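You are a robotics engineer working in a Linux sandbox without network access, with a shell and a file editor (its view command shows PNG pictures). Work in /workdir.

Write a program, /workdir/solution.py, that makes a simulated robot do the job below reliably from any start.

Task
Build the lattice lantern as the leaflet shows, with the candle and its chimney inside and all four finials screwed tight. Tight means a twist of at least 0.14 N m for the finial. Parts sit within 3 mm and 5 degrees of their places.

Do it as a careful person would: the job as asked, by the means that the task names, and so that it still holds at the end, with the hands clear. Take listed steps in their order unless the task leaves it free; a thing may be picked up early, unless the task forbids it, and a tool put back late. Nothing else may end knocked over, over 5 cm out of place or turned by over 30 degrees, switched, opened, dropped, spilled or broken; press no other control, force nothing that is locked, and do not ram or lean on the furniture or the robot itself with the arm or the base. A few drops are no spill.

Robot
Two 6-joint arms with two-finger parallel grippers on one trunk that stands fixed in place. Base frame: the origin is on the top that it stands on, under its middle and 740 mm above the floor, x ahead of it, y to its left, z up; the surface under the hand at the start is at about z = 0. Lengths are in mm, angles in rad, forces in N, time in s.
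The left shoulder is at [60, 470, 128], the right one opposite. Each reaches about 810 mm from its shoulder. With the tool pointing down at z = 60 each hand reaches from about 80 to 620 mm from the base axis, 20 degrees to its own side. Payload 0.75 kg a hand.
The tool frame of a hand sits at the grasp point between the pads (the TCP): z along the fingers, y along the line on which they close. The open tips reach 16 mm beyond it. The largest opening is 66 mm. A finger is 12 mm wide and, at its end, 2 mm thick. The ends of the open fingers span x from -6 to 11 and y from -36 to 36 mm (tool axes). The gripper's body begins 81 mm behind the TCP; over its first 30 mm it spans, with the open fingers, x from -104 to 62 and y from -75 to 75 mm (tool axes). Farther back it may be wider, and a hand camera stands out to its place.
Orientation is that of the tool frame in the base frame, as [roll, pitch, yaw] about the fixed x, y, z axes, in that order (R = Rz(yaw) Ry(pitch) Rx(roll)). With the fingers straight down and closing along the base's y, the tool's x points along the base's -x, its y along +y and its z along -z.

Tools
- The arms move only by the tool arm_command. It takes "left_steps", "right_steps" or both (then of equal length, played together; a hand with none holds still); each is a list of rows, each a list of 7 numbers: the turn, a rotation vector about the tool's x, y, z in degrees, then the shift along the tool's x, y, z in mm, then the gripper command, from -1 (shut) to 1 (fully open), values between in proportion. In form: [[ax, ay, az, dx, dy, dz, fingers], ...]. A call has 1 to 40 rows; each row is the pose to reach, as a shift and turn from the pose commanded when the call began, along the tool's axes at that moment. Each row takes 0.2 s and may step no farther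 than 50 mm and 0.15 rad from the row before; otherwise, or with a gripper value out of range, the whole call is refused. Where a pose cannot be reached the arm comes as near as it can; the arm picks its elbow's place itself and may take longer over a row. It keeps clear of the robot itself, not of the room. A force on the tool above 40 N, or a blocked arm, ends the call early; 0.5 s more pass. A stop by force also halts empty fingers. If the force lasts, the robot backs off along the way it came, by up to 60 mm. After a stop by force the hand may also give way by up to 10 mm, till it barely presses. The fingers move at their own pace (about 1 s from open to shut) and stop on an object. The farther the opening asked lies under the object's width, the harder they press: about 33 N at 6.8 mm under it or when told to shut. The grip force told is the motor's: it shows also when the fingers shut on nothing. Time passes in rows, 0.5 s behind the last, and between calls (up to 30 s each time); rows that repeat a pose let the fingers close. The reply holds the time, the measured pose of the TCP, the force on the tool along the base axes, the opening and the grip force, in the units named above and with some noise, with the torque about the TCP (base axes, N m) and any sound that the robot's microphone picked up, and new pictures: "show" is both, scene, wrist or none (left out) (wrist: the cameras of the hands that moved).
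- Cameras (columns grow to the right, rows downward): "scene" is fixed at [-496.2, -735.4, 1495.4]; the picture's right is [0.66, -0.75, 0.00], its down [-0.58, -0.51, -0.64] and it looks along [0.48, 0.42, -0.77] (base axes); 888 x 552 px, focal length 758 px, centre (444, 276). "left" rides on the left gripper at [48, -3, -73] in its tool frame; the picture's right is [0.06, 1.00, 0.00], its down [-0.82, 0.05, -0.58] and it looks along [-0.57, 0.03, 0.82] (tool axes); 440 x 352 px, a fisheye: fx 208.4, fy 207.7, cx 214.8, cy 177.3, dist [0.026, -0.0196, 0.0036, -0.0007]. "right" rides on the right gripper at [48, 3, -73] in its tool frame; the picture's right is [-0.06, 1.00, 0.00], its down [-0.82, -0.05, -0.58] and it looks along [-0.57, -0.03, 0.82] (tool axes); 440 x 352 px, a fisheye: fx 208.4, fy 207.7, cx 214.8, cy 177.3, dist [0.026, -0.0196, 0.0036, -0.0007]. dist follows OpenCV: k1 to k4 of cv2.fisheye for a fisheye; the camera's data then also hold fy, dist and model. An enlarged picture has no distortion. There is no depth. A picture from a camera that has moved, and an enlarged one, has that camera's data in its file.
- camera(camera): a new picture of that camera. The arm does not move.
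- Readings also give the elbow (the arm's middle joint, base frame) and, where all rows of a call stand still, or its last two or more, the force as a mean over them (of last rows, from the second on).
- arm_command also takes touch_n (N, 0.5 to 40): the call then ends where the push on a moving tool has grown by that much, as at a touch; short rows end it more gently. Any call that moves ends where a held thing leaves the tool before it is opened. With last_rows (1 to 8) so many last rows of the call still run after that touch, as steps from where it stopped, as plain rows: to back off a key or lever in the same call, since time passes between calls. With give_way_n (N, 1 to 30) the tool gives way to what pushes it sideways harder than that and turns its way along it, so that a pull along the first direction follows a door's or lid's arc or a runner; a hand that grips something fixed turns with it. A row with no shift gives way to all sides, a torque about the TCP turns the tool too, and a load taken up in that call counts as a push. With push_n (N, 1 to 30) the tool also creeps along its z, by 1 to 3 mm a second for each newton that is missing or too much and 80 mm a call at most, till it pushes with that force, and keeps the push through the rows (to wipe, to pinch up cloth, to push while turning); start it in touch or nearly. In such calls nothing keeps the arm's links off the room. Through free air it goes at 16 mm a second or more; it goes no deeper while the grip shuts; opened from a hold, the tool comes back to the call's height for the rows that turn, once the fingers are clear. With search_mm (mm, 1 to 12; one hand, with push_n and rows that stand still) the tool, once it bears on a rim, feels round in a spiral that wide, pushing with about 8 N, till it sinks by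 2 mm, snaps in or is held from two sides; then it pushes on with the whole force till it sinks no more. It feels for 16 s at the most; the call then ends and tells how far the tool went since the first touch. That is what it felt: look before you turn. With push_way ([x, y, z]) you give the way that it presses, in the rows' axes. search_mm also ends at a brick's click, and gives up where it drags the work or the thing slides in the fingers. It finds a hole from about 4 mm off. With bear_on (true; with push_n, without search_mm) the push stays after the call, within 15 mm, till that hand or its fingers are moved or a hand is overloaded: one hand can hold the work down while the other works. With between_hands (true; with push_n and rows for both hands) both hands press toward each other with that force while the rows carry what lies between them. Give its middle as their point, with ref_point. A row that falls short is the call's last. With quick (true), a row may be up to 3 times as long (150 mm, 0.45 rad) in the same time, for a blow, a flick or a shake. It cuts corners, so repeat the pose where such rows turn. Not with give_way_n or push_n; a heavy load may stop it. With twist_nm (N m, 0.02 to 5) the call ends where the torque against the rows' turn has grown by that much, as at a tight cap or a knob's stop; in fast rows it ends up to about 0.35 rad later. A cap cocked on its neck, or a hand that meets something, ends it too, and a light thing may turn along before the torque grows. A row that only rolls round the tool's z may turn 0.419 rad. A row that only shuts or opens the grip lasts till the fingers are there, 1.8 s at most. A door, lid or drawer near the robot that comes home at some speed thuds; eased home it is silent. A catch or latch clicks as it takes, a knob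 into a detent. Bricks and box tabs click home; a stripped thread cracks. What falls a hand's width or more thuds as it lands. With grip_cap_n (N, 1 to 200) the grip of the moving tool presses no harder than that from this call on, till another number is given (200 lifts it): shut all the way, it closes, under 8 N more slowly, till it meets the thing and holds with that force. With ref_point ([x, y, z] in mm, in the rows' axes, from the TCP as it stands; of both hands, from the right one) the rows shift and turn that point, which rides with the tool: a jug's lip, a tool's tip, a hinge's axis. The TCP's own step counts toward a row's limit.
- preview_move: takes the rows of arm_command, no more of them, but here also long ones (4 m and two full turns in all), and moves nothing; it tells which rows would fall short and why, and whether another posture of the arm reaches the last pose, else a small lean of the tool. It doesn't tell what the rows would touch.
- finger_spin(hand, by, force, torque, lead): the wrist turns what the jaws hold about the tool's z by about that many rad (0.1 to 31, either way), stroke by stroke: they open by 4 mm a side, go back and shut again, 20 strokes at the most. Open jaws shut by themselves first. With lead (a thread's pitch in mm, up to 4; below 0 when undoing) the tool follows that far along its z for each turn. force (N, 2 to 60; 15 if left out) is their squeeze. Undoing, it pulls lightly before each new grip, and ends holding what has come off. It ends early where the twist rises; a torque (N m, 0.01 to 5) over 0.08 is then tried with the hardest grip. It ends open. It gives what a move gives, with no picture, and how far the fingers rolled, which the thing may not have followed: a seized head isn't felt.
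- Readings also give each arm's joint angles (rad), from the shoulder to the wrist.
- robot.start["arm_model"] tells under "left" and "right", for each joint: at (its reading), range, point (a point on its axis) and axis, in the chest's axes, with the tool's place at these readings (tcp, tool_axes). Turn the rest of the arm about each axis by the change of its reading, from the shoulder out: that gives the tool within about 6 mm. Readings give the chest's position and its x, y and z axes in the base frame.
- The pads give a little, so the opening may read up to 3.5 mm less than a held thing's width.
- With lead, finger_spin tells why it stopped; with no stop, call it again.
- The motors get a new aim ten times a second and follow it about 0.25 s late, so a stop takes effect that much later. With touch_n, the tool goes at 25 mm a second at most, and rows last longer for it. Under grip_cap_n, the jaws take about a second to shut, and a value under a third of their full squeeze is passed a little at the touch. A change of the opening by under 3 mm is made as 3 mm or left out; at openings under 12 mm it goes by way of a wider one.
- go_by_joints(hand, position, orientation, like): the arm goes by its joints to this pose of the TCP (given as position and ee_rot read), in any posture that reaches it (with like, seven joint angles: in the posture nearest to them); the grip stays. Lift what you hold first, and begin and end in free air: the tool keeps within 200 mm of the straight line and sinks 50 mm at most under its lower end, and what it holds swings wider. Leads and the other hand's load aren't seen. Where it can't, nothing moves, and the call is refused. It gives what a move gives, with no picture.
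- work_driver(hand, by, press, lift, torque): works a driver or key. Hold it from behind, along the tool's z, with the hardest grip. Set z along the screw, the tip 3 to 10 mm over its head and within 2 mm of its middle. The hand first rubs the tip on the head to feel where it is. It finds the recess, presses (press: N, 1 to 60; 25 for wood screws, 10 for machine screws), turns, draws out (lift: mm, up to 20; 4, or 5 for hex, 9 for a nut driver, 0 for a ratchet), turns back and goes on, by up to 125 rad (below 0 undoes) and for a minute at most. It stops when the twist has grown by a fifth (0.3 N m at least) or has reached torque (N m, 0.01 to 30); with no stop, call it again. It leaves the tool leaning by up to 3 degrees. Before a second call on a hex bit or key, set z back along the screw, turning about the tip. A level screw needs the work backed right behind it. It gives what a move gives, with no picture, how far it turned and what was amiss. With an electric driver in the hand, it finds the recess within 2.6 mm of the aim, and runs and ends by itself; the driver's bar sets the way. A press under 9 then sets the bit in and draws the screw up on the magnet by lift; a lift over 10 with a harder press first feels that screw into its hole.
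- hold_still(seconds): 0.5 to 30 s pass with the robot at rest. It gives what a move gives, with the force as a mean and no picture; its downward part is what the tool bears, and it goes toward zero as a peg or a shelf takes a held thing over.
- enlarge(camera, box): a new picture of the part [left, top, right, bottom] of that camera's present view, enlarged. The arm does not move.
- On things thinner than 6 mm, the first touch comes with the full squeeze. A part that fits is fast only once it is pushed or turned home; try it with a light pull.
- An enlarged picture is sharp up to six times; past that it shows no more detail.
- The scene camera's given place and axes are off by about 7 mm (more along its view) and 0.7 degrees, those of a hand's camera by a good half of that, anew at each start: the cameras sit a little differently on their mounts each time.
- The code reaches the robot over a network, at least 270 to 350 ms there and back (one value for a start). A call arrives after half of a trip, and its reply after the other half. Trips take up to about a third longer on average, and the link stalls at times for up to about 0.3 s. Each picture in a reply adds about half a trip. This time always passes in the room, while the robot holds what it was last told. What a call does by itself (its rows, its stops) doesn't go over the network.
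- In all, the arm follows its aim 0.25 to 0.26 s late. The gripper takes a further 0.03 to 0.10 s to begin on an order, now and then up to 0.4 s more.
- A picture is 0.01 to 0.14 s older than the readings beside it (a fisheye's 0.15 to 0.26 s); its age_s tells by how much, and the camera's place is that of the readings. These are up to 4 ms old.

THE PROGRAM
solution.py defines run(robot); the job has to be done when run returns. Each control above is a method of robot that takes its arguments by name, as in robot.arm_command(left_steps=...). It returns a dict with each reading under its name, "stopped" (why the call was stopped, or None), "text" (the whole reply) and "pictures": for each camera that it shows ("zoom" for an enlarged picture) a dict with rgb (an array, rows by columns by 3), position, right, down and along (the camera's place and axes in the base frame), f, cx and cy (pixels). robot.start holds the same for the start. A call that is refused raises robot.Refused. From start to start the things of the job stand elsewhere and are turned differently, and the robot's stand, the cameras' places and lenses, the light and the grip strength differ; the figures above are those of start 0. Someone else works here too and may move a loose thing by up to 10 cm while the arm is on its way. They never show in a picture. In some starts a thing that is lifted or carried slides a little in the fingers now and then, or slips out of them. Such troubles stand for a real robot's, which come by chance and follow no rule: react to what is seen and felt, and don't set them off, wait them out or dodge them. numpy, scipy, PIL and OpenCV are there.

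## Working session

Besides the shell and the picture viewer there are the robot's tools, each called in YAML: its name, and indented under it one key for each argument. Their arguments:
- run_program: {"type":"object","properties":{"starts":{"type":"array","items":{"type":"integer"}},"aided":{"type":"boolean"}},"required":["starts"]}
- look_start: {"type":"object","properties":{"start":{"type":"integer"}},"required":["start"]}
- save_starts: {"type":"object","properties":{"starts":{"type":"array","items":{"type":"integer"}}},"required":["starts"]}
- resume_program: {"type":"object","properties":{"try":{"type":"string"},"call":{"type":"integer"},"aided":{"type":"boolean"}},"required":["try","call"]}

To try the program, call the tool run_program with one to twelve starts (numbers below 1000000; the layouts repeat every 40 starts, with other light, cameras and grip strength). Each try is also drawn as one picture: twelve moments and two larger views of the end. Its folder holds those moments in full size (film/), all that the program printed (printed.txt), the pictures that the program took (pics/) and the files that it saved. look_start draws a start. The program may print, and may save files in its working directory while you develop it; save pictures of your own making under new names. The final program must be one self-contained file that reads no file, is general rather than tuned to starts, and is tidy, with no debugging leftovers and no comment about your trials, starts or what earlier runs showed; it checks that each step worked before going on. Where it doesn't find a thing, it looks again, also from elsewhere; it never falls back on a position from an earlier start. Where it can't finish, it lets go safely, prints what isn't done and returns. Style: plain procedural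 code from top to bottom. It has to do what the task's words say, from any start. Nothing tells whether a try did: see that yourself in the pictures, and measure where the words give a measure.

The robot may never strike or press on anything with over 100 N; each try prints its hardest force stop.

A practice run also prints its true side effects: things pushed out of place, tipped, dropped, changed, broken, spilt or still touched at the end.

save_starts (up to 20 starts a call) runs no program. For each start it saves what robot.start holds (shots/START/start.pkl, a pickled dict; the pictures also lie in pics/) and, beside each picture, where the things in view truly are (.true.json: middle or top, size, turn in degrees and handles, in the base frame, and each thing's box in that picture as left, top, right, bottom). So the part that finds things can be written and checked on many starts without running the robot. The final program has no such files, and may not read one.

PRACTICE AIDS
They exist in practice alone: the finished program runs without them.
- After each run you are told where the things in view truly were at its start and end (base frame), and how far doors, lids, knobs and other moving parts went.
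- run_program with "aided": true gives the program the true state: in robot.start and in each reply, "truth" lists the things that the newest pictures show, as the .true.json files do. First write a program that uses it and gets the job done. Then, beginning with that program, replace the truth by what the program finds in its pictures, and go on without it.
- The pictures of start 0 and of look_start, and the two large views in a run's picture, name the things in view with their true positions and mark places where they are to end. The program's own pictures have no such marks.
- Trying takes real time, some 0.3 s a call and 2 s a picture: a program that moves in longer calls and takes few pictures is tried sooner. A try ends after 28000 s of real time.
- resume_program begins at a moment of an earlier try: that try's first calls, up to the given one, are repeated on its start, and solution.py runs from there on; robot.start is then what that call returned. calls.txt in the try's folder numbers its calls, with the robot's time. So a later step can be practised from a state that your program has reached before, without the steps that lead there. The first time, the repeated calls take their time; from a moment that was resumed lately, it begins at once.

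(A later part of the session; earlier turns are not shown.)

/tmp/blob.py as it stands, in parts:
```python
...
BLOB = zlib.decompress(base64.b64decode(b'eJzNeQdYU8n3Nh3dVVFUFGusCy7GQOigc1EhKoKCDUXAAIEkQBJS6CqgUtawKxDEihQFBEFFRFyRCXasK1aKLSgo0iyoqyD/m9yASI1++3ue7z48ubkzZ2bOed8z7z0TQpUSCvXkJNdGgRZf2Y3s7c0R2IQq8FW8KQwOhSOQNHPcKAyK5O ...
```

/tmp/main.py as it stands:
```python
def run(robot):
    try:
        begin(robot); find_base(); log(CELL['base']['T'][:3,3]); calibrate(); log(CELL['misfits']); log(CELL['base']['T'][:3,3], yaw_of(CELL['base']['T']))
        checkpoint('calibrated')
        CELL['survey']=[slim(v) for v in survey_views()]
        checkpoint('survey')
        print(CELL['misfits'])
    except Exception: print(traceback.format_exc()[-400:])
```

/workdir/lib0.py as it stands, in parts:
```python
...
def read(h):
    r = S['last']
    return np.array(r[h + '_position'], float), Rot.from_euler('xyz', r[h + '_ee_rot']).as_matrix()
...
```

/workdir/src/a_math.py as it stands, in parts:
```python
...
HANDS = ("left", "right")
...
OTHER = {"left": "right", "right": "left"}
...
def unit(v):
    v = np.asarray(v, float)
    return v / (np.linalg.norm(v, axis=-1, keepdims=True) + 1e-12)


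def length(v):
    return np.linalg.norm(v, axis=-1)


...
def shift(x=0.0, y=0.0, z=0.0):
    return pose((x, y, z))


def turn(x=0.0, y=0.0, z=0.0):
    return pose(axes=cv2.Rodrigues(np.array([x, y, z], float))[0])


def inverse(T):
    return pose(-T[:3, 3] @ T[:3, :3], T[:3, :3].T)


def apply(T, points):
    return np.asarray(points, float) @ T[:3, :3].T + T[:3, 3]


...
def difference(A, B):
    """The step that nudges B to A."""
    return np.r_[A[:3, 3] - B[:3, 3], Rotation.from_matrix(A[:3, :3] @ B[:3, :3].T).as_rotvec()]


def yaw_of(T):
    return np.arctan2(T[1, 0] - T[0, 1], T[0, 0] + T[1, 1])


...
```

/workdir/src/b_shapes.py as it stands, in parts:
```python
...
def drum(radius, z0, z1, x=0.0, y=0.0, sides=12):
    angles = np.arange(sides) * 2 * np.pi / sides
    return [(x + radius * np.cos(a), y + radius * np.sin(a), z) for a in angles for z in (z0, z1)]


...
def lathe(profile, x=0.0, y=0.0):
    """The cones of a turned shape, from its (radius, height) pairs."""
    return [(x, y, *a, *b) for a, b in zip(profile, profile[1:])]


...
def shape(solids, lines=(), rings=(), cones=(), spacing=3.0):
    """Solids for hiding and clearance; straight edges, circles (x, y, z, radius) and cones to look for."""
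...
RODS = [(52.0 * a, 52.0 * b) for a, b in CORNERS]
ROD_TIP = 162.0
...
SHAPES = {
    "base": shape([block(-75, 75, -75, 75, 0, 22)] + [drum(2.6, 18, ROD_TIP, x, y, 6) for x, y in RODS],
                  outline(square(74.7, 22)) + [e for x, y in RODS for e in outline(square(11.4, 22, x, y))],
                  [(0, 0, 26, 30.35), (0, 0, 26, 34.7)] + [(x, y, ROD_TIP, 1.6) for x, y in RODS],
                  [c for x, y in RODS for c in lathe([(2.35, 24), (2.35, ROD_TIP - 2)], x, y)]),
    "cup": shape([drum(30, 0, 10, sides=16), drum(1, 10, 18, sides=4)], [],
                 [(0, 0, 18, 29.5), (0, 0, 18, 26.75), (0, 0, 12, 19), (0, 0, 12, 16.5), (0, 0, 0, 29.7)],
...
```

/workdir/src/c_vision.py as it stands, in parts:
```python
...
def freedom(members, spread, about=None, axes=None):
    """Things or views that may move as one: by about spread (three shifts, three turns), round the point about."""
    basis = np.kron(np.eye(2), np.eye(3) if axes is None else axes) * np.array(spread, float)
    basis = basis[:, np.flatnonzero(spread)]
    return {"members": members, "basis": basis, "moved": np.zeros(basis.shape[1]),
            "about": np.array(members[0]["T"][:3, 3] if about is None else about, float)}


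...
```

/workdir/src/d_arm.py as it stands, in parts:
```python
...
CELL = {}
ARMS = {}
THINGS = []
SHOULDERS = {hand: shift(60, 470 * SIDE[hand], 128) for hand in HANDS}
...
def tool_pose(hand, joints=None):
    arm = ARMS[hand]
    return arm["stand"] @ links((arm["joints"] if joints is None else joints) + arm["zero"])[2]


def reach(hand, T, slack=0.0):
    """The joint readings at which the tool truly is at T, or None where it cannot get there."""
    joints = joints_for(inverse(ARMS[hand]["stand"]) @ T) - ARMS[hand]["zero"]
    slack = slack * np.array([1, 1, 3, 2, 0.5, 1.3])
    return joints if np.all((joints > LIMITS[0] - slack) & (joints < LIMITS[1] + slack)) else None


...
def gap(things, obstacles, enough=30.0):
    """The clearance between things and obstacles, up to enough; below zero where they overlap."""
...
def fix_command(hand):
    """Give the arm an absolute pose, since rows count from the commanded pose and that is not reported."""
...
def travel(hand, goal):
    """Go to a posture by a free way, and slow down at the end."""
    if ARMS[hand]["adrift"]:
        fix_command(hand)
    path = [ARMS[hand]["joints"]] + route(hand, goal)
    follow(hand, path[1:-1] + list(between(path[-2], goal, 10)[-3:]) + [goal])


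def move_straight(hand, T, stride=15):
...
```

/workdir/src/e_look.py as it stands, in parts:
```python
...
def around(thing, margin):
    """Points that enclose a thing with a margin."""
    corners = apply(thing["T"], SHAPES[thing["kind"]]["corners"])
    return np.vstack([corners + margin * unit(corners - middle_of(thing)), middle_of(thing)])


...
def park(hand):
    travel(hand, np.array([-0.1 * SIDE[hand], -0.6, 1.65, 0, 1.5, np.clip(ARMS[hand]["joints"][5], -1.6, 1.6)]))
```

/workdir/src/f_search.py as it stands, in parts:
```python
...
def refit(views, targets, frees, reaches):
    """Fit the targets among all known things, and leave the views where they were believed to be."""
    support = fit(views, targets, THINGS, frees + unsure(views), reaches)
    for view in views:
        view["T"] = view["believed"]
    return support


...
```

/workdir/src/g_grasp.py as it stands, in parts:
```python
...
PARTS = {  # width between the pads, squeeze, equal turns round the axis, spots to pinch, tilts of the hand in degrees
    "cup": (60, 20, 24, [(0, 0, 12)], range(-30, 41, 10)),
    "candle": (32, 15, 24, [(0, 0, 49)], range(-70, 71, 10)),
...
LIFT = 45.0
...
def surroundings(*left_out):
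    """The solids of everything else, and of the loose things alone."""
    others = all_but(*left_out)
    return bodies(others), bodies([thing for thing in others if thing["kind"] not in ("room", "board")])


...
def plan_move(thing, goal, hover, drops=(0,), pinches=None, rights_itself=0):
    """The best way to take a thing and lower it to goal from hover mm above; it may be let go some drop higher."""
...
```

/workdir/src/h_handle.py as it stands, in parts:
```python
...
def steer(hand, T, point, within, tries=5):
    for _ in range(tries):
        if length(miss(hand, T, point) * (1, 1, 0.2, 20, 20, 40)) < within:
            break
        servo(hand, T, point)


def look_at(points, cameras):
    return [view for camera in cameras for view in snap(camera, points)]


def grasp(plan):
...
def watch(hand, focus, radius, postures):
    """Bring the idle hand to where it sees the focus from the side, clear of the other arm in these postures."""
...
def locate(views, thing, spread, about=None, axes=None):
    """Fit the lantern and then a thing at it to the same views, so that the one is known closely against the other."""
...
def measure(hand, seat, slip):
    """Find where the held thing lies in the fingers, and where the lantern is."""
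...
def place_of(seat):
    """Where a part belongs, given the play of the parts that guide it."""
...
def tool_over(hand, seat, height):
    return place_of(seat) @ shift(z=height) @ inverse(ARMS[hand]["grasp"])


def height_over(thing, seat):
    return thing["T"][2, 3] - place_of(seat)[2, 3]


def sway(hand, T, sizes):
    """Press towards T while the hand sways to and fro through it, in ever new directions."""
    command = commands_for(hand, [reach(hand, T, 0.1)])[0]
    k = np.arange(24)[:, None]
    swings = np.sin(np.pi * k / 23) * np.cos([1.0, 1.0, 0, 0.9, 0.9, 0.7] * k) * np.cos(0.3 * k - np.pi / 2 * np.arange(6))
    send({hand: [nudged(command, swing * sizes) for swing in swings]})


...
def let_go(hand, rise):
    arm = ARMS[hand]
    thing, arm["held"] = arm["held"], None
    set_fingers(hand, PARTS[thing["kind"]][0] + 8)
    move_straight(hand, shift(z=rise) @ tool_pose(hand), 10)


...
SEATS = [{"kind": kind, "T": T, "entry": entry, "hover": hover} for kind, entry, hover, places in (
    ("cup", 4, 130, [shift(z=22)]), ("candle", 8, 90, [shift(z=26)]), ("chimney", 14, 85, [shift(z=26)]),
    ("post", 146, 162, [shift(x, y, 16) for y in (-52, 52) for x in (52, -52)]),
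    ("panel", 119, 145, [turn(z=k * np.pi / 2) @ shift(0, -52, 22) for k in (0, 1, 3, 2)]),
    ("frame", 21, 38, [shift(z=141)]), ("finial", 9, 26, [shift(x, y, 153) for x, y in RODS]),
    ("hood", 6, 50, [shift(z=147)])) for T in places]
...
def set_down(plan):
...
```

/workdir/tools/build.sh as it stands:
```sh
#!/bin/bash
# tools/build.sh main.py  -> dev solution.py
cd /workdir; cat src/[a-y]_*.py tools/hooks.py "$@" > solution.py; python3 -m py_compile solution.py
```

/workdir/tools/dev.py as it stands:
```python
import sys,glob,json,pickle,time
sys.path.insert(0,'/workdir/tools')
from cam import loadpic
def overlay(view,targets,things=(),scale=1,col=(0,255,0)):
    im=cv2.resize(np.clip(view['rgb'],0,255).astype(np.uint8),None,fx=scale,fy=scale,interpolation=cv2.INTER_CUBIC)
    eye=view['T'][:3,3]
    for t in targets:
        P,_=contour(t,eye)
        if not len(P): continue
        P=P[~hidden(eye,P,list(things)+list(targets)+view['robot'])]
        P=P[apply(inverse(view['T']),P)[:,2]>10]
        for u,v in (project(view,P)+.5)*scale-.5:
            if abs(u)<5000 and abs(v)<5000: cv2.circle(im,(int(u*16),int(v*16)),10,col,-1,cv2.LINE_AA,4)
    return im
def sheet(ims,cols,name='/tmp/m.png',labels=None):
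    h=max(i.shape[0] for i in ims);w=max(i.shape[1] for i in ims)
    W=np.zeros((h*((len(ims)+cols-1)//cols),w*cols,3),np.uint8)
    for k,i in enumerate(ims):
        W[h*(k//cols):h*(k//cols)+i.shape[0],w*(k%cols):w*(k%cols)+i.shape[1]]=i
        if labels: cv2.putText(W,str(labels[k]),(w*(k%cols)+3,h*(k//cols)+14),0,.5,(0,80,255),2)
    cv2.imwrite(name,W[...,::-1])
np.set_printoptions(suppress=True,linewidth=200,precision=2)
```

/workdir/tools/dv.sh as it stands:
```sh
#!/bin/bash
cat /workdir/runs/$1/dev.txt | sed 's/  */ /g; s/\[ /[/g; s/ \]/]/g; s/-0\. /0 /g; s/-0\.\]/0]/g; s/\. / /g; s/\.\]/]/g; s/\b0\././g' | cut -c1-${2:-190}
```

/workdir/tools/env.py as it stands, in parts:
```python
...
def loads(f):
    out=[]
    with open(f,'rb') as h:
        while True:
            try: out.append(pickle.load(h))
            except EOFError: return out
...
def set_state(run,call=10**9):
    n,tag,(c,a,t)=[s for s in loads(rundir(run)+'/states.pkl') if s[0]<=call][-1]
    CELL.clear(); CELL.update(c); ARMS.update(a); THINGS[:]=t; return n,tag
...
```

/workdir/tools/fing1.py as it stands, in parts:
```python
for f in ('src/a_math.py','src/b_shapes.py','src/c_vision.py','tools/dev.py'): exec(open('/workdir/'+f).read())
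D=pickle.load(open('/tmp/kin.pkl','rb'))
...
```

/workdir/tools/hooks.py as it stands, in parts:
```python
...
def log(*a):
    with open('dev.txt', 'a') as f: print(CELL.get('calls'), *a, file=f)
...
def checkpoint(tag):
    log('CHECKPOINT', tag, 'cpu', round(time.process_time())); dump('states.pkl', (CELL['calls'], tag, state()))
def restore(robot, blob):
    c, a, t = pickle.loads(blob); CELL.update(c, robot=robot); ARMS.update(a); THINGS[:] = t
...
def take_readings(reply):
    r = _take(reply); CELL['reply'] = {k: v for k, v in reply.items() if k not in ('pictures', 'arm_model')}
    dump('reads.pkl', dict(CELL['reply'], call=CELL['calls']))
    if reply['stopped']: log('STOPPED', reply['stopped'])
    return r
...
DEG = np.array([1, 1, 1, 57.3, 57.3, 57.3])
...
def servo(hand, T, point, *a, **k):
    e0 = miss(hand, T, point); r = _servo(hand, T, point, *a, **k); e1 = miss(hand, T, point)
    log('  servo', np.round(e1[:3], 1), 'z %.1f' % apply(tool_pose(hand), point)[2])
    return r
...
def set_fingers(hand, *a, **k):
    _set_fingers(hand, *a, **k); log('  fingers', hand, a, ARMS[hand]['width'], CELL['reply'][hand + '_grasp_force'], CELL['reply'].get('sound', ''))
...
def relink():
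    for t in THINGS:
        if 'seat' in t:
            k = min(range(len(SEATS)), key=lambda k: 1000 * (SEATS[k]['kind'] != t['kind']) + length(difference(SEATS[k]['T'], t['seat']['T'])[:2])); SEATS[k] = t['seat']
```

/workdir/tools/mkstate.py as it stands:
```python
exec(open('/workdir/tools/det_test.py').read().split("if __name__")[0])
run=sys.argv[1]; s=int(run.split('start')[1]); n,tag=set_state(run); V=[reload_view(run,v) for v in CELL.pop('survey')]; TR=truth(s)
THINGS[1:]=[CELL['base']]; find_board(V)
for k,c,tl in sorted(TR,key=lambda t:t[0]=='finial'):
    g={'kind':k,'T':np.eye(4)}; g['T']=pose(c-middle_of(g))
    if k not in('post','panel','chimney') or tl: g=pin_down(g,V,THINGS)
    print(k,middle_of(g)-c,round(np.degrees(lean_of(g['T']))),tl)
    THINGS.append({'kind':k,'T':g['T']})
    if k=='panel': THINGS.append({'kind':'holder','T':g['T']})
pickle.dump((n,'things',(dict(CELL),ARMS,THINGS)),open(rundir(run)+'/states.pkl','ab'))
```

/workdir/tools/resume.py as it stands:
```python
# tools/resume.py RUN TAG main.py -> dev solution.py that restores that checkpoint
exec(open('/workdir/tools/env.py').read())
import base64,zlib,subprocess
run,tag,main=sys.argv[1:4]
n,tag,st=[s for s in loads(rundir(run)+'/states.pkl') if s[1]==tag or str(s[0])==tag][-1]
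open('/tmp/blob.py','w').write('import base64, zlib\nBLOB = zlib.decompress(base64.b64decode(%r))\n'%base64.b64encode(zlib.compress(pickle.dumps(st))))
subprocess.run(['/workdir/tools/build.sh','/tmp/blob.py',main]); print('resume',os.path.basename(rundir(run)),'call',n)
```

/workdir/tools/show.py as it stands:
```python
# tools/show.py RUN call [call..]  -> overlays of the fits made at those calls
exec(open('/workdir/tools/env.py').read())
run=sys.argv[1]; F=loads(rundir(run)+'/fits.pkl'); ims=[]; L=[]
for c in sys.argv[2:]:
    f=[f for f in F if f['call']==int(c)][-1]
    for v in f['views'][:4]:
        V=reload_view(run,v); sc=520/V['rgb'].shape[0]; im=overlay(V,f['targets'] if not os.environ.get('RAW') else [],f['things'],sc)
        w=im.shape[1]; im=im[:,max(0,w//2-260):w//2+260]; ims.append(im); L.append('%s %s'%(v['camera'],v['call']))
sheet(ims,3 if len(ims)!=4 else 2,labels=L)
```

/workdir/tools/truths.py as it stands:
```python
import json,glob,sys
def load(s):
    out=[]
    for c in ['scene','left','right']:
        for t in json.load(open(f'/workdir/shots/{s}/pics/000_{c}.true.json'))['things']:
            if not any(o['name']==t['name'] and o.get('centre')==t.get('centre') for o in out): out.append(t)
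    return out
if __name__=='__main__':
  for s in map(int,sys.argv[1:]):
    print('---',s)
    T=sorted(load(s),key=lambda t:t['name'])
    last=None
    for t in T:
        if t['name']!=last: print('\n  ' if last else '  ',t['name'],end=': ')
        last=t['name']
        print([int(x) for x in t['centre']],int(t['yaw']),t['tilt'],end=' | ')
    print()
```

```bash
cd /workdir && cat tools/det_test.py; python3 -c "
import json; print(json.dumps(json.load(open('shots/1/pics/000_scene.true.json'))['things'][8:12]))"; cat > /tmp/lay.py <<'E'
exec(open('/workdir/tools/env.py').read())
sys.path.insert(0,'/workdir/tools'); from truths import load
ims=[];L=[]
for s in range(40):
    T=load(s); im=np.full((300,200,3),255,np.uint8)
    P=lambda x,y:(int(x*0.33),int(140-y*0.33))
    po=[t['centre'] for t in T if t['name']=='grooved post']; b=(po[0][0]-55,min(p[1] for p in po)-150)
    cv2.rectangle(im,P(b[0]-75,b[1]-75),P(b[0]+75,b[1]+75),(0,0,0),1); cv2.rectangle(im,P(b[0]-22-148,b[1]-375),P(b[0]-22+148,b[1]+375),(180,180,180),1)
    cv2.circle(im,P(60,-470),35,(200,200,200),1);cv2.circle(im,P(0,0),18,(200,200,200),1)
    for t in T:
        n=t['name'].split()[-1]; c={'post':(90,40,0),'panel':(200,160,0),'cup':(0,160,0),'candle':(255,0,0),'chimney':(0,0,255),'frame':(120,60,0),'hood':(255,120,0),'finial':(200,0,200)}[n]
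        sz=t['size']; box=cv2.boxPoints((P(*t['centre'][:2]),(sz[0]*.33,sz[1]*.33),-t['yaw'])); cv2.polylines(im,[box.round().astype(np.int32)],True,c,1)
    ims.append(im); L.append(str(s))
sheet(ims,10,labels=L)
E
python3 /tmp/lay.py
```

```text
exec(open('/workdir/tools/env.py').read())
import truths
NAME={'grooved post':'post','lattice panel':'panel','candle cup':'cup','pillar candle':'candle','chimney':'chimney','top frame':'frame','copper hood':'hood','finial':'finial'}
def truth(s):
    T=truths.load(s); p=min([x['centre'] for x in T if x['name']=='grooved post'],key=lambda c:c[1])
    W=CELL['base']['T']@shift(55-p[0],150-p[1],-12)
    return [(NAME[x['name']],apply(W,x['centre']),x['tilt']) for x in T if x['name'] in NAME]
if __name__=='__main__':
  for run in sys.argv[1:]:
    s=int(run.split('start')[1]); set_state(run); V=[reload_view(run,v) for v in CELL['survey']]; TR=truth(s)
    for v in V:
        v['believed']=v['T']; v.setdefault('focus',v['T'][:3,3]+v['range']*rays(v,np.array(v['rgb'].shape[1::-1])/2))
    if s==10:
        for i,u in ((-3,(288,355)),(-7,(151,403))): r=rays(V[i],u); e=V[i]['T'][:3,3]; print('leaflet',e-r*e[2]/r[2])
    THINGS[1:]=[CELL['base']]; t=time.time(); find_board(V); print(run,'board',round(CELL['board']['support'],2),(inverse(CELL['base']['T'])@CELL['board']['T'])[:2,3])
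    for kind,n in (('frame',1),('hood',1),('panel',4),('post',4),('cup',1),('candle',1),('chimney',1),('finial',4)):
        t=time.time(); F=identify(kind,n,V); txt=[]
        for f in F:
            d,tl=min((length(middle_of(f)-c),tl) for k,c,tl in TR if k==kind)
            txt.append('%d/%d/%d'%(100*f['first'],100*f['score'],100*f['support'])+('[%.1f,%d]'%(d,np.degrees(lean_of(f['T']))-tl) if d<15 else ''))
        print('  ',kind,round(time.time()-t),*txt)
        THINGS+=distinct(sorted(F,key=lambda f:-f['support']),n,15)
[{"name": "candle cup", "centre": [140.0, -270.0, 17.0], "size": [60.0, 60.0, 18.0], "yaw": 108.0, "tilt": 17, "foot_top_z": [-3.0, 36.0], "box": [435, 410, 474, 451]}, {"name": "pillar candle", "centre": [101.0, 5.0, 16.0], "size": [32.0, 32.0, 60.0], "yaw": -90.0, "tilt": 90, "foot_top_z": [-7.0, 38.0], "box": [316, 324, 354, 356]}, {"name": "chimney", "centre": [199.0, -455.0, 26.0], "size": [52.0, 52.0, 105.0], "yaw": 177.0, "tilt": 90, "foot_top_z": [-8.0, 60.0], "box": [550, 453, 613, 533]}, {"name": "top frame", "centre": [401.0, -168.0, 18.0], "size": [134.0, 134.0, 12.0], "yaw": -19.0, "tilt": 0, "foot_top_z": [12.0, 24.0], "box": [474, 277, 560, 350]}]
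```

View /tmp/m.png

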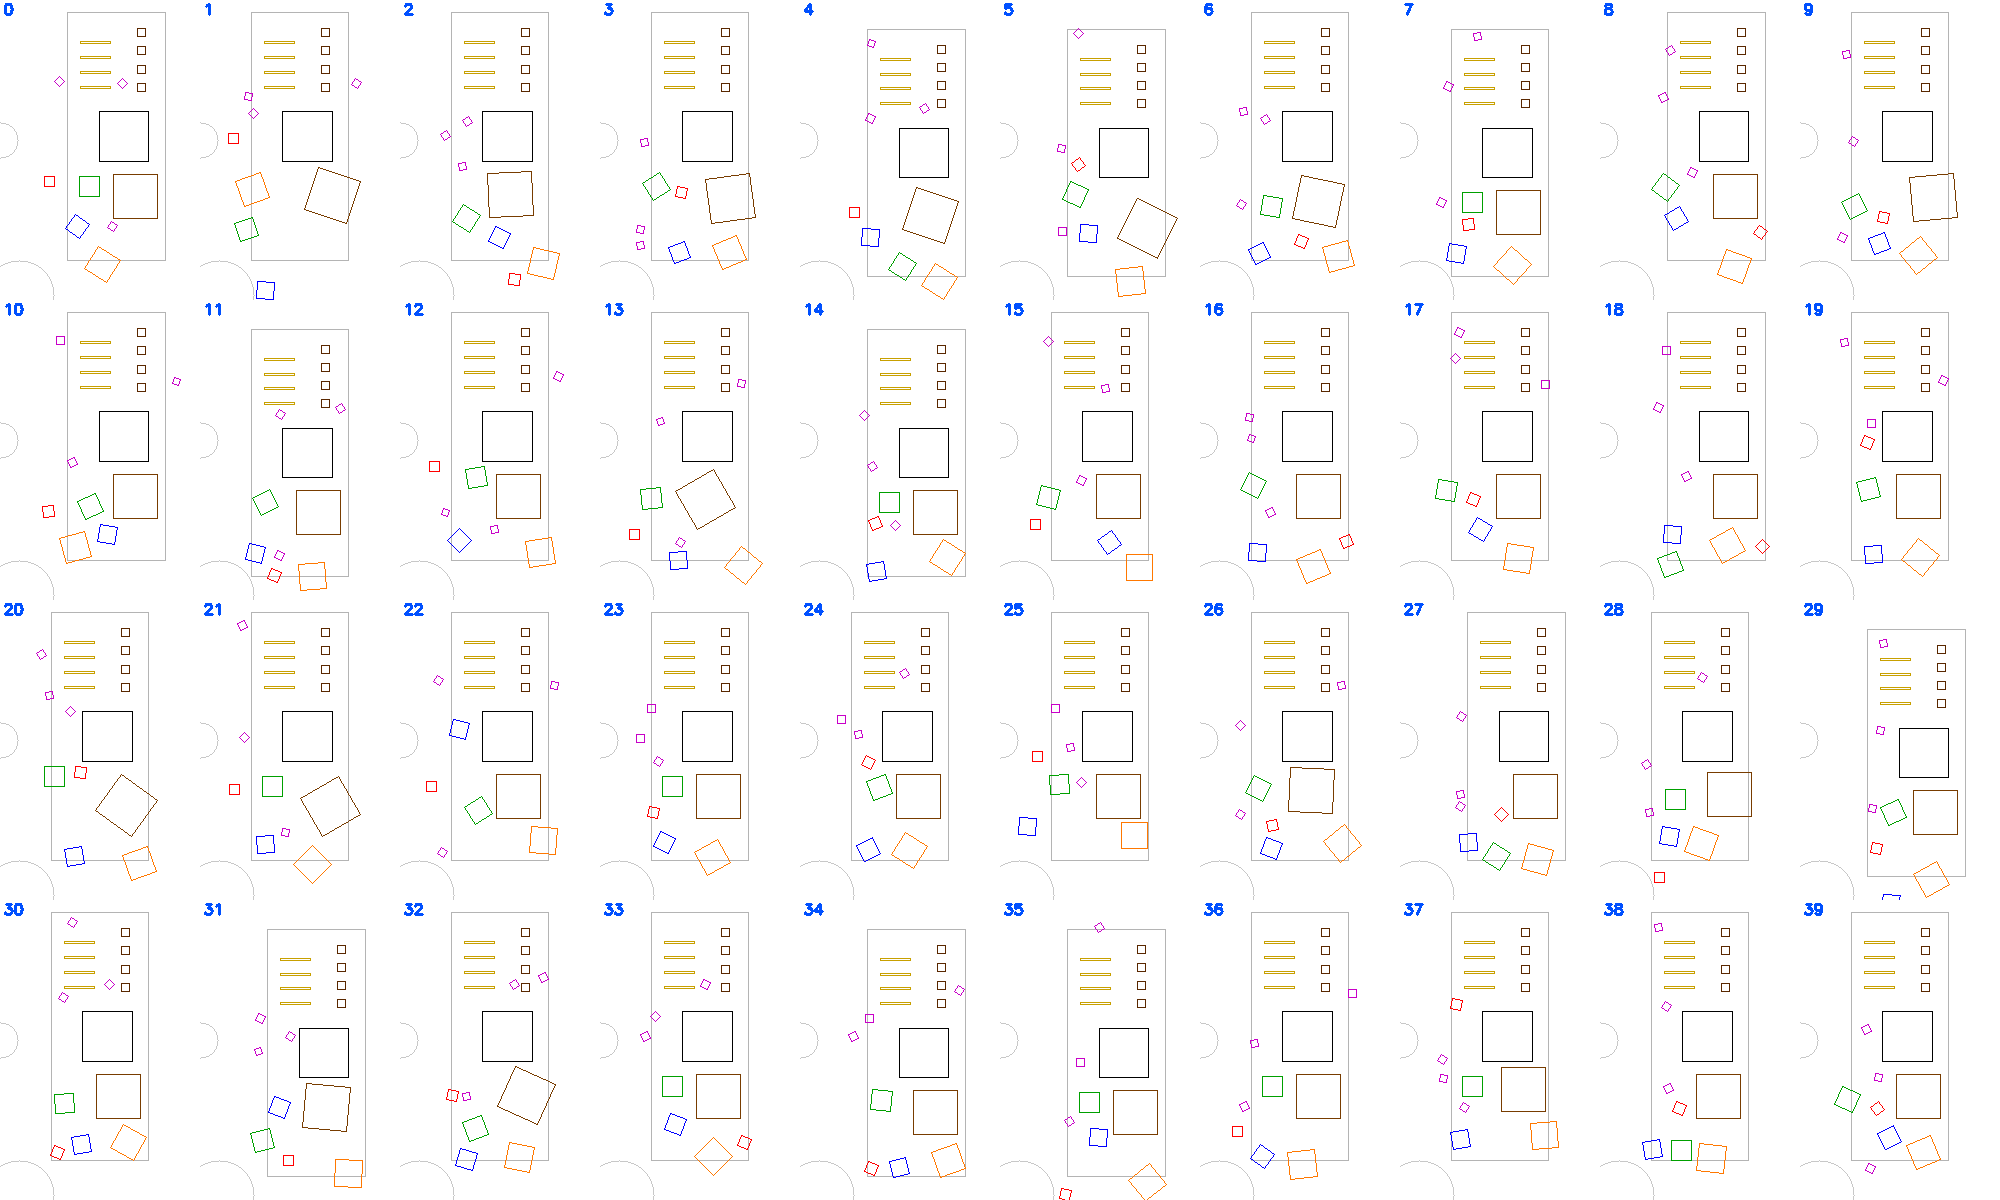

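```bash
cd /workdir && cat > /tmp/pl2.py <<'E'
exec(open('/workdir/tools/env.py').read())
import copy
set_state('013_start3')
for h in HANDS: ARMS[h].update(stand=SHOULDERS[h],zero=np.zeros(6))
px,py=map(float,sys.argv[1:3])
for bx,by,yaw in eval(sys.argv[3]):
    base=CELL['base']={'kind':'base','T':shift(bx,by,12)@turn(z=np.radians(yaw))}
    THINGS[:]=[{'kind':'room','T':np.eye(4)},base]+[{'kind':'post','T':shift(px,py+55*k,12)} for k in range(4)]+[{'kind':kd,'T':shift(px-140,py+45*k,12)} for k in range(4) for kd in ('panel','holder')]
    out=[]
    for seat in SEATS[3:11]:
        P=[plan_move(th,base['T']@seat['T'],seat['hover'],(0,10,20,30)) for th in THINGS if th['kind']==seat['kind'] and 'seat' not in th]
        p=max(P,key=lambda p:p['merit'])
        if 'hand' in p: out.append('%d(%d,%d)'%(p['merit'],p['tilt'],p['drop'])); p['thing'].update(T=p['end'],seat=seat)
        else: out.append('--')
    print(px,py,'|',bx,by,yaw,*out,flush=True)
E
(time python3 /tmp/pl2.py 380 160 "[(325,10,0),(290,10,0),(290,30,0),(260,10,0),(310,10,-20)]") > /tmp/a.txt 2>&1 & python3 /tmp/pl2.py 380 110 "[(325,0,0),(290,0,0),(290,-20,0),(260,-20,0),(260,0,0)]"; wait; cat /tmp/a.txt
```

```text
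380.0 110.0 | 325 0 0 -23(50,30) -8(40,0) -6(35,0) -5(20,0) -30(-70,20) -17(40,0) -9(30,0) -9(30,0)
380.0 110.0 | 290 0 0 -16(40,0) -7(35,0) -6(30,0) -5(15,0) -32(60,20) -13(30,0) -6(20,0) -8(30,0)
380.0 110.0 | 290 -20 0 -18(50,20) -8(40,0) -6(35,0) -5(20,0) -39(70,30) -12(40,0) -9(30,0) -11(30,0)
380.0 110.0 | 260 -20 0 -14(45,10) -8(40,0) -6(30,0) -5(15,0) -50(70,30) -13(30,0) -7(20,0) -11(-20,0)
380.0 110.0 | 260 0 0 -11(40,0) -6(35,0) -6(35,0) -5(25,0) -33(60,20) -9(30,0) -4(-20,0) -6(-20,0)
380.0 160.0 | 325 10 0 -17(50,20) -8(40,0) -6(35,0) -5(15,0) -28(-70,20) -15(-40,0) -7(20,0) -7(30,0)
380.0 160.0 | 290 10 0 -12(45,10) -6(35,0) -6(35,0) -4(15,0) -28(60,20) -11(30,0) -4(-20,0) -6(-20,0)
380.0 160.0 | 290 30 0 -9(40,0) -6(30,0) -5(30,0) -4(15,0) -23(60,20) -9(30,0) -3(-20,0) -3(-20,0)
380.0 160.0 | 260 10 0 -9(40,0) -6(35,0) -5(35,0) -4(20,0) -30(60,20) -9(30,0) -3(-20,0) -4(-20,0)
380.0 160.0 | 310 10 -20 -20(50,20) -6(40,0) -5(35,0) -4(15,0) -20(40,0) -22(50,20) -6(20,0) -5(-20,0)

real	0m32.115s
user	0m31.585s
sys	0m0.031s
```

```bash
cd /workdir && cat > /tmp/pl3.py <<'E'
exec(open('/workdir/tools/env.py').read())
set_state('013_start3')
for h in HANDS: ARMS[h].update(stand=SHOULDERS[h],zero=np.zeros(6))
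for px,py,bx,by in [(380,160,325,10),(430,160,375,10),(430,160,385,20),(430,110,375,-40),(380,110,325,-40),(380,110,290,0),(430,110,290,0),(380,160,290,10)]:
    base=CELL['base']={'kind':'base','T':shift(bx,by,12)}
    THINGS[:]=[{'kind':'room','T':np.eye(4)},base]+[{'kind':'post','T':shift(px,py+55*k,12)} for k in range(4)]+[{'kind':kd,'T':shift(px-140,py+45*k,12)} for k in range(4) for kd in ('panel','holder')]
    out=[]
    for seat in SEATS[:3]:
        th={'kind':seat['kind'],'T':shift(250,-250,12)}; THINGS.append(th)
        p=plan_move(th,base['T']@seat['T'],seat['hover'],(0,))
        if 'hand' in p:
            T=p['end']@p['grip']; out.append('%s %d(%d) yaw %d elbow %.2f'%(p['hand'][0],p['merit'],p['tilt'],np.degrees(yaw_of(p['end'])),reach(p['hand'],shift(z=seat['hover'])@T)[2])); p['thing'].update(T=p['end'],seat=seat)
        else: out.append('--'); th['T']=base['T']@seat['T']
    print(px,py,'|',bx,by,*out,sep=' ; ',flush=True)
E
python3 /tmp/pl3.py
```

```text
380 ; 160 ; | ; 325 ; 10 ; r -16(10) yaw -90 elbow 0.85 ; r -11(-10) yaw 90 elbow 0.79 ; r -1(20) yaw -135 elbow 1.02
430 ; 160 ; | ; 375 ; 10 ; -- ; r -20(-70) yaw 0 elbow 1.34 ; r -6(20) yaw -135 elbow 0.83
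430 ; 160 ; | ; 385 ; 20 ; -- ; r -19(-70) yaw 0 elbow 1.26 ; r -7(30) yaw -135 elbow 1.05
430 ; 110 ; | ; 375 ; -40 ; r -13(10) yaw -90 elbow 0.96 ; r -8(-10) yaw 90 elbow 0.91 ; r -2(20) yaw -150 elbow 1.10
380 ; 110 ; | ; 325 ; -40 ; r -11(10) yaw 180 elbow 1.08 ; r -4(0) yaw -90 elbow 0.93 ; r -1(10) yaw -135 elbow 1.05
380 ; 110 ; | ; 290 ; 0 ; r -11(-10) yaw 90 elbow 1.02 ; r -5(-10) yaw 90 elbow 1.01 ; r -1(20) yaw -135 elbow 1.18
430 ; 110 ; | ; 290 ; 0 ; r -11(-10) yaw 90 elbow 1.02 ; r -5(-10) yaw 90 elbow 1.01 ; r -1(20) yaw -135 elbow 1.18
380 ; 160 ; | ; 290 ; 10 ; r -12(10) yaw -90 elbow 0.99 ; r -7(-10) yaw 90 elbow 0.95 ; r -1(20) yaw -135 elbow 1.12
```

```bash
cd /workdir && python3 - <<'E'
import re
p='src/b_shapes.py'; s=open(p).read()
s=s.replace('''    "cup": shape(''','''    "rod": shape([drum(2.6, 110, ROD_TIP, sides=6)], [], [(0, 0, ROD_TIP, 1.6)], lathe([(2.35, 24), (2.35, ROD_TIP - 2)])),
    "cup": shape(''',1); open(p,'w').write(s)
p='src/g_grasp.py'; s=open(p).read()
s=s.replace('''    "cup": (60''','''    "rod": (5, 33, 24, [(0, 0, 142)], range(-20, 31, 10)),
    "cup": (60''',1); open(p,'w').write(s)
E
cat > /tmp/m1.py <<'E'
HOME = np.array([295.0, 5.0])
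def draw_near():
    base = CELL["base"]
    for _ in range(8):
        solids, pulls = surroundings(base)[1], [(length(base["T"][:2, 3] - HOME) - 7, None, None)]
        for x, y in RODS:
            for distance in range(5, 100, 5):
                step = shift(*distance * unit((x, y)))
                if gap([{"kind": "base", "T": base["T"] @ step}], solids) < 6:
                    break
                pulls.append((length((base["T"] @ step)[:2, 3] - HOME), shift(x, y), base["T"] @ step @ inverse(base["T"])))
        _, corner, motion = min(pulls, key=lambda pull: pull[0])
        if corner is None:
            return
        rod = {"kind": "rod", "T": base["T"] @ corner}
        plan = plan_move(rod, rod["T"], LIFT); hand = plan["hand"]
        log('PULL', hand, plan['tilt'], plan['merit'], motion[:2, 3])
        grasp(plan)
        move_straight(hand, motion @ shift(z=2) @ tool_pose(hand), 4)
        let_go(hand, LIFT)
        base["T"] = shift(*(rod["T"] - base["T"] @ corner)[:2, 3]) @ base["T"]
        refit(look_at(around(base, 25), (hand, "scene")), [base], [freedom([base], [3, 3, 0, 0, 0, 0.1], rod["T"][:3, 3])], (25, 8, 3, 1.5))
        log('BASE', base['T'][:2, 3], np.degrees(yaw_of(base['T'])))
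        park(hand)
def run(robot):
    try:
        restore(robot, BLOB); base=CELL['base']; relink()
        SHAPES['rod']['cones']=lathe([(2.7, 24), (2.7, ROD_TIP - 2)])
        draw_near()
        checkpoint('towed')
        F=[t for t in THINGS if t['kind']=='finial'][::-1]
        for f,xy in zip(F,[(330,-430),(400,-450),(120,80)]):
            plan=plan_move(f,shift(*xy,0),LIFT,rights_itself=24); log('PLAN',f['T'][:3,3],f['T'][:3,2],plan['merit'],plan.get('hand'),plan.get('tilt'))
            if 'hand' in plan:
                try: park(OTHER[plan['hand']]); set_down(plan)
                except Setback as e: log(e); set_fingers(plan['hand'],40); move_straight(plan['hand'],shift(z=50)@tool_pose(plan['hand']))
        checkpoint('stood')
        seat=SEATS[14]
        plan = max([plan_move(t, place_of(seat), seat["hover"], pinches=[((-3,0,9),0)]) for t in F], key=lambda plan: plan["merit"])
        log("PLAN", plan["hand"], plan["tilt"], plan["drop"], plan["merit"], plan['grip'][:3,3])
        hand, seat["T"] = plan["hand"], seat["T"] @ inverse(place_of(seat)) @ plan["end"]
        park(OTHER[hand]); grasp(plan)
        move_straight(hand, shift(z=LIFT) @ tool_pose(hand), 8)
        postures = [reach(hand, tool_over(hand, seat, height), 0.1) for height in (seat["entry"], plan["drop"], seat["hover"])]
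        travel(hand, postures[-1])
        watch(OTHER[hand], apply(place_of(seat), (0, 0, seat["entry"] + 5)), 25, postures)
        measure(hand, seat, 2.5); log('GRASP',ARMS[hand]['grasp'][:3,3])
        arm, entry = ARMS[hand], seat['entry']
        move_straight(hand, tool_over(hand, seat, entry + 7), 8)
        measure(hand, seat, 1)
        steer(hand, tool_over(hand, seat, entry + 3), arm["grasp"][:3, 3], 0.6)
        checkpoint('over')
        for height in (entry, entry - 2, entry - 4):
            servo(hand, tool_over(hand, seat, height), arm["grasp"][:3, 3], 0.8)
        sway(hand, tool_over(hand, seat, entry - 6), np.array([2, 2, 0, 0, 0, 0.01]))
        measure(hand, seat, 1); log('H',height_over(arm['held'],seat))
        checkpoint('on')
        f=arm['held']; arm['held']=None
        for k in range(4):
            r=take_readings(robot.finger_spin(hand=hand,by=6.28,force=15,torque=0.22,lead=1.0)); log(r['text'][:700] if k==0 else r['text'][:250])
            locate(look_at(around(f,15),(*HANDS,'scene')),f,[.5,.5,2,.01,.01,0]); log('H',difference(f['T'],place_of(seat))*DEG,'tool',(inverse(place_of(seat))@tool_pose(hand))[:3,3],arm['joints'][5],arm['width'])
        checkpoint('spun')
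    except Exception: print(traceback.format_exc()[-600:]); checkpoint('end')
E
python3 tools/resume.py 013_start3 things /tmp/m1.py
```

```text
resume 013_start3 call 65
```

resume_program:
  try: "013_start3"
  call: 65

```text
start 3: the program ran to its end; ended at 228 s after 39 calls; force stops 0; side effects: none; picture: runs/020_start3/film.png
truly, at the start (base frame, mm): grooved post middle [380.0, 325.0, 75.0], turned -90.0 degrees; lattice panel middle [240.0, 295.0, 71.0], turned 0.0 degrees; grooved post middle [380.0, 270.0, 75.0], turned -90.0 degrees; lattice panel middle [240.0, 250.0, 71.0], turned 0.0 degrees; grooved post middle [380.0, 215.0, 75.0], turned -90.0 degrees; lattice panel middle [240.0, 205.0, 71.0], turned 0.0 degrees; grooved post middle [380.0, 160.0, 75.0], turned -90.0 degrees; lattice panel middle [240.0, 160.0, 71.0], turned 0.0 degrees; candle cup middle [170.0, -141.0, 21.0], turned 124.0 degrees; pillar candle middle [246.0, -158.0, 42.0], turned -104.0 degrees; chimney middle [241.0, -341.0, 65.0], turned 109.0 degrees; top frame middle [396.0, -176.0, 18.0], turned -172.0 degrees; copper hood middle [393.0, -340.0, 38.0], turned 112.0 degrees; finial middle [136.0, -8.0, 9.0], turned -170.0 degrees; finial middle [123.0, -271.0, 9.0], turned 176.0 degrees; finial middle [122.0, -319.0, 9.0], turned 15.0 degrees
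truly, at the end (base frame, mm): grooved post middle [380.0, 325.0, 75.0], turned -90.0 degrees; lattice panel middle [240.0, 295.0, 71.0], turned 0.0 degrees; grooved post middle [380.0, 270.0, 75.0], turned -90.0 degrees; lattice panel middle [240.0, 250.0, 71.0], turned 0.0 degrees; grooved post middle [380.0, 215.0, 75.0], turned -90.0 degrees; lattice panel middle [240.0, 205.0, 71.0], turned 0.0 degrees; grooved post middle [380.0, 160.0, 75.0], turned -90.0 degrees; lattice panel middle [240.0, 160.0, 71.0], turned 0.0 degrees; candle cup middle [170.0, -141.0, 21.0], turned 124.0 degrees; pillar candle middle [246.0, -158.0, 42.0], turned -104.0 degrees; chimney middle [241.0, -341.0, 65.0], turned 109.0 degrees; top frame middle [396.0, -176.0, 18.0], turned -172.0 degrees; copper hood middle [393.0, -340.0, 38.0], turned 112.0 degrees; finial middle [136.0, -8.0, 9.0], turned -170.0 degrees; finial middle [116.0, -276.0, 9.0], turned -74.0 degrees; finial middle [122.0, -319.0, 9.0], turned 15.0 degrees
Traceback (most recent call last):
  File "solution.py", line 1312, in run
    log("PLAN", plan["hand"], plan["tilt"], plan["drop"], plan["merit"], plan['grip'][:3,3])
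                ~~~~^^^^^^^^
KeyError: 'hand'
```

```bash
cd /workdir && tools/dv.sh 020_start3 170 | grep -v servo
```

```text
65 PULL right 0 -21.437701879794098 [-17.69 -17.66]
68 fit rod .68 | r67 .68/74 s68 .00/0 | [.7 .6 -.1 .2 -.1 0] [0 0 .1 0 0 0]
69 move_ -> [1.6 -1 2.2 .2 -.1 -.1] z 169.7 lead [-6 -47 2 4 -6 -3] Fz 4
71 move_ -> [.1 -.4 1.4 0 .1 -.1] z 153.5 lead [-6 -47 -1 5 -2 -3] Fz 4
72 fingers right (0, 33) 4.4 32.6 
73 move_ -> [-.8 .5 2.3 .2 -.1 -.1] z 11.7 lead [5 -50 3 5 -6 4] Fz 2
74 fingers right (13,) 13.6 .1 
75 move_ -> [.7 -.6 1.4 -.1 0 .2] z 198.5 lead [1 -37 -20 4 8 -3] Fz -6
77 fit base .78 | r76 .75/292 s77 .80/260 | [-.6 -.1 0 0 0 .4] [.1 -.1 0 0 0 0]
77 BASE [310.24 -8.28] .39248095424348695
78 PULL left 0 -21.431158247634514 [-14.24 14.04]
81 fit rod .66 | l80 .66/77 s81 .65/102 | [0 -.4 0 0 -.1 0] [0 .1 .1 0 0 0]
82 move_ -> [.3 1.1 5.7 -.2 -.3 -.1] z 166.3 lead [-3 -43 -4 4 3 0] Fz 5
83 move_ -> [-.8 .5 .5 .1 .2 .2] z 154.5 lead [-3 -47 3 1 -3 -3] Fz 4
86 fingers left (0, 33) 4.4 33.2 
87 move_ -> [-.6 2 2.1 0 -.1 -.1] z 11.9 lead [-4 -53 10 -2 -5 -3] Fz 3
88 fingers left (13,) 13.6 .1 
89 move_ -> [.6 -.1 -2.1 .1 0 0] z 204.0 lead [0 -34 -12 0 -2 0] Fz -8
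91 fit base .78 | l90 .73/293 s91 .79/839 | [-.2 .3 0 0 0 .8] [.2 -.1 .3 0 0 0]
91 BASE [297.17 4.37] 1.1542859581792633
92 CHECKPOINT towed cpu 2
92 PLAN [126.73 -305.45 11.73] [-.21 -.96 -.2] -inf None None
92 PLAN [117.69 -284.5 12.16] [.5 .84 -.2] -13.667920342336394 right -70
96 fit finial .60 | r95 .62/167 s96 .54/95 | [.6 .4 0 .2 -.1 .5] [.3 0 .1 0 0 0]
97 move_ -> [.1 -1.7 -1.3 -.5 .2 0] z 28.0 lead [-1 3 5 -4 -6 -4] Fz 5
99 move_ -> [-.9 -.4 -1 -.5 .1 -.2] z 10.8 lead [3 4 1 -2 -4 5] Fz 7
101 fingers right (0, 25) 19.6 21.8 
102 STOPPED stopped in row 6 (right hand): the held thing left the tool; the commanded pose is now the measured one
102 stopped in row 6 (right hand): the held thing left the tool; the commanded pose is now the measured one
103 fingers right (40,) 40.0 .1 
104 move_ -> [-1 -2.5 -1.9 -1 .5 0] z 108.2 lead [-1 -21 -10 0 7 2] Fz -8
104 PLAN [142.78 -23.03 12.27] [-.28 .94 -.2] -inf None None
104 CHECKPOINT stood cpu 2
104 CHECKPOINT end cpu 2
```

```bash
cd /workdir && python3 tools/show.py 020_start3 96 && cp /tmp/m.png /tmp/m1.png && RAW=1 python3 tools/show.py 020_start3 96 && python3 -c "
import cv2,numpy as np
cv2.imwrite('/tmp/m.png',np.vstack([cv2.imread('/tmp/m1.png')[:,:1040],cv2.imread('/tmp/m.png')[:,:1040]]))"; python3 - <<'E'
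exec(open('/workdir/tools/env.py').read())
for r in loads('/workdir/runs/020_start3/reads.pkl'):
    if r['call']>=97: print(r['call'],r['clock'],r['right_position'],r['right_width'],r['right_grasp_force'],r['right_ft_force'],r.get('sound'))
E
```

```text
97 216.6 [123.8, -268.8, 37.5] 36.4 0.0 [1.1, 1.1, 5.1] None
98 217.6 [124.5, -270.2, 34.6] 36.4 0.1 [0.5, 1.3, 5.9] None
99 219.0 [124.9, -270.1, 20.2] 36.4 0.1 [1.2, 1.9, 7.0] None
100 220.0 [124.5, -270.8, 18.3] 36.4 0.1 [1.5, 2.0, 6.1] None
101 222.0 [124.3, -271.3, 17.8] 19.6 21.8 [0.6, -0.6, 4.9] None
102 224.5 [124.6, -269.7, 62.1] 0.0 0.1 [-1.6, -4.2, 0.1] None
103 226.6 [124.5, -269.7, 62.1] 40.0 0.1 [-0.6, -3.7, 0.2] None
104 228.2 [125.5, -267.5, 114.3] 40.0 0.1 [-0.2, 0.5, -8.2] None
```

View /tmp/m.png

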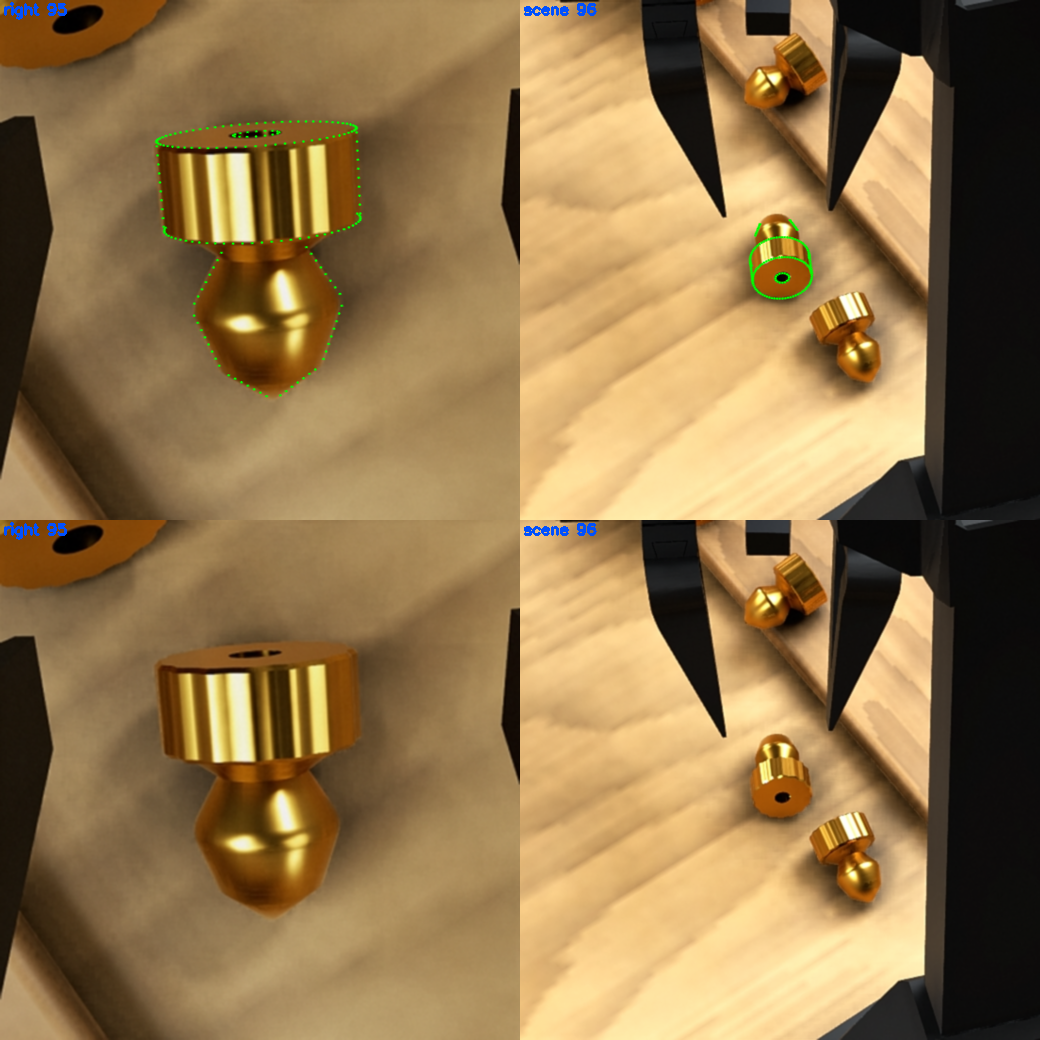

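```bash
cd /workdir && python3 - <<'E'
import sys; sys.path.insert(0,'tools'); from truths import load
for s in range(40): print(s,[(int(t['centre'][0]),int(t['centre'][1]),t['tilt']) for t in load(s) if t['name']=='finial' and abs(t['tilt']-102)>4],end='; ')
E
python3 tools/mkstate.py 013_start17 | tail -8;  python3 tools/mkstate.py 013_start19 | tail -8
```

```text
0 []; 1 [(148, 133, 149)]; 2 []; 3 []; 4 []; 5 [(190, -278, 138)]; 6 [(198, 61, 107), (132, 85, 0)]; 7 [(148, 163, 149)]; 8 [(191, 130, 136)]; 9 [(140, 260, 132)]; 10 []; 11 []; 12 [(481, 192, 0), (138, -220, 107), (285, -270, 107)]; 13 []; 14 []; 15 [(147, 297, 149)]; 16 [(150, 69, 149)]; 17 []; 18 [(200, 270, 149), (178, 100, 0)]; 19 [(135, 294, 0)]; 20 [(150, 136, 148)]; 21 []; 22 [(469, 165, 141)]; 23 []; 24 []; 25 []; 26 []; 27 []; 28 [(149, -219, 149), (310, 190, 107)]; 29 []; 30 []; 31 [(183, 66, 0), (178, -35, 0)]; 32 []; 33 []; 34 []; 35 [(301, 341, 149), (245, -67, 0)]; 36 [(461, 142, 149)]; 37 [(132, -116, 0)]; 38 []; 39 [(214, -389, 0)]; cup [ 0.25 -0.01 -0.67] 18 17
candle [-0.06  0.35 -1.26] 1 0
chimney [0. 0. 0.] 0 0
frame [ 0.46 -0.24 -0.59] 0 0
hood [ 0.56 -0.41  0.28] 0 0
finial [-0.05  0.47  0.53] 104 102
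finial [ 0.42 -0.23 -0.04] 102 102
finial [ 2.62 -0.82 -5.26] 102 102
cup [-0.21 -0.01  0.59] 1 0
candle [-0.29 -0.02 -0.13] 1 0
chimney [0. 0. 0.] 0 0
frame [-0.15 -0.05  0.51] 0 0
hood [ 0.15 -0.41  1.99] 0 0
finial [-0.72  0.37  0.65] 0 0
finial [-0.44  0.52  0.54] 101 102
finial [ 3.12  1.51 -5.72] 109 102
```

```bash
cd /workdir && python3 - <<'E'
s=open('/tmp/m1.py').read()
a=s.index("        for f,xy in zip(F"); b=s.index("        seat=SEATS[14]")
stand=s[a:b]; s=s[:a]+s[b:]
s=s.replace("SEATS[14]","SEATS[12]")
stand=stand.replace("zip(F,[(330,-430),(400,-450),(120,80)])","zip([t for t in F if t is not f],[(490,280),(110,200)])")
s=s.replace("        checkpoint('spun')\n","        checkpoint('spun'); arm['opening']=34; fix_command(hand); move_straight(hand,shift(z=45)@tool_pose(hand))\n"+stand)
open('/tmp/m1.py','w').write(s)
E
python3 tools/resume.py 013_start19 things /tmp/m1.py
```

```text
resume 013_start19 call 64
```

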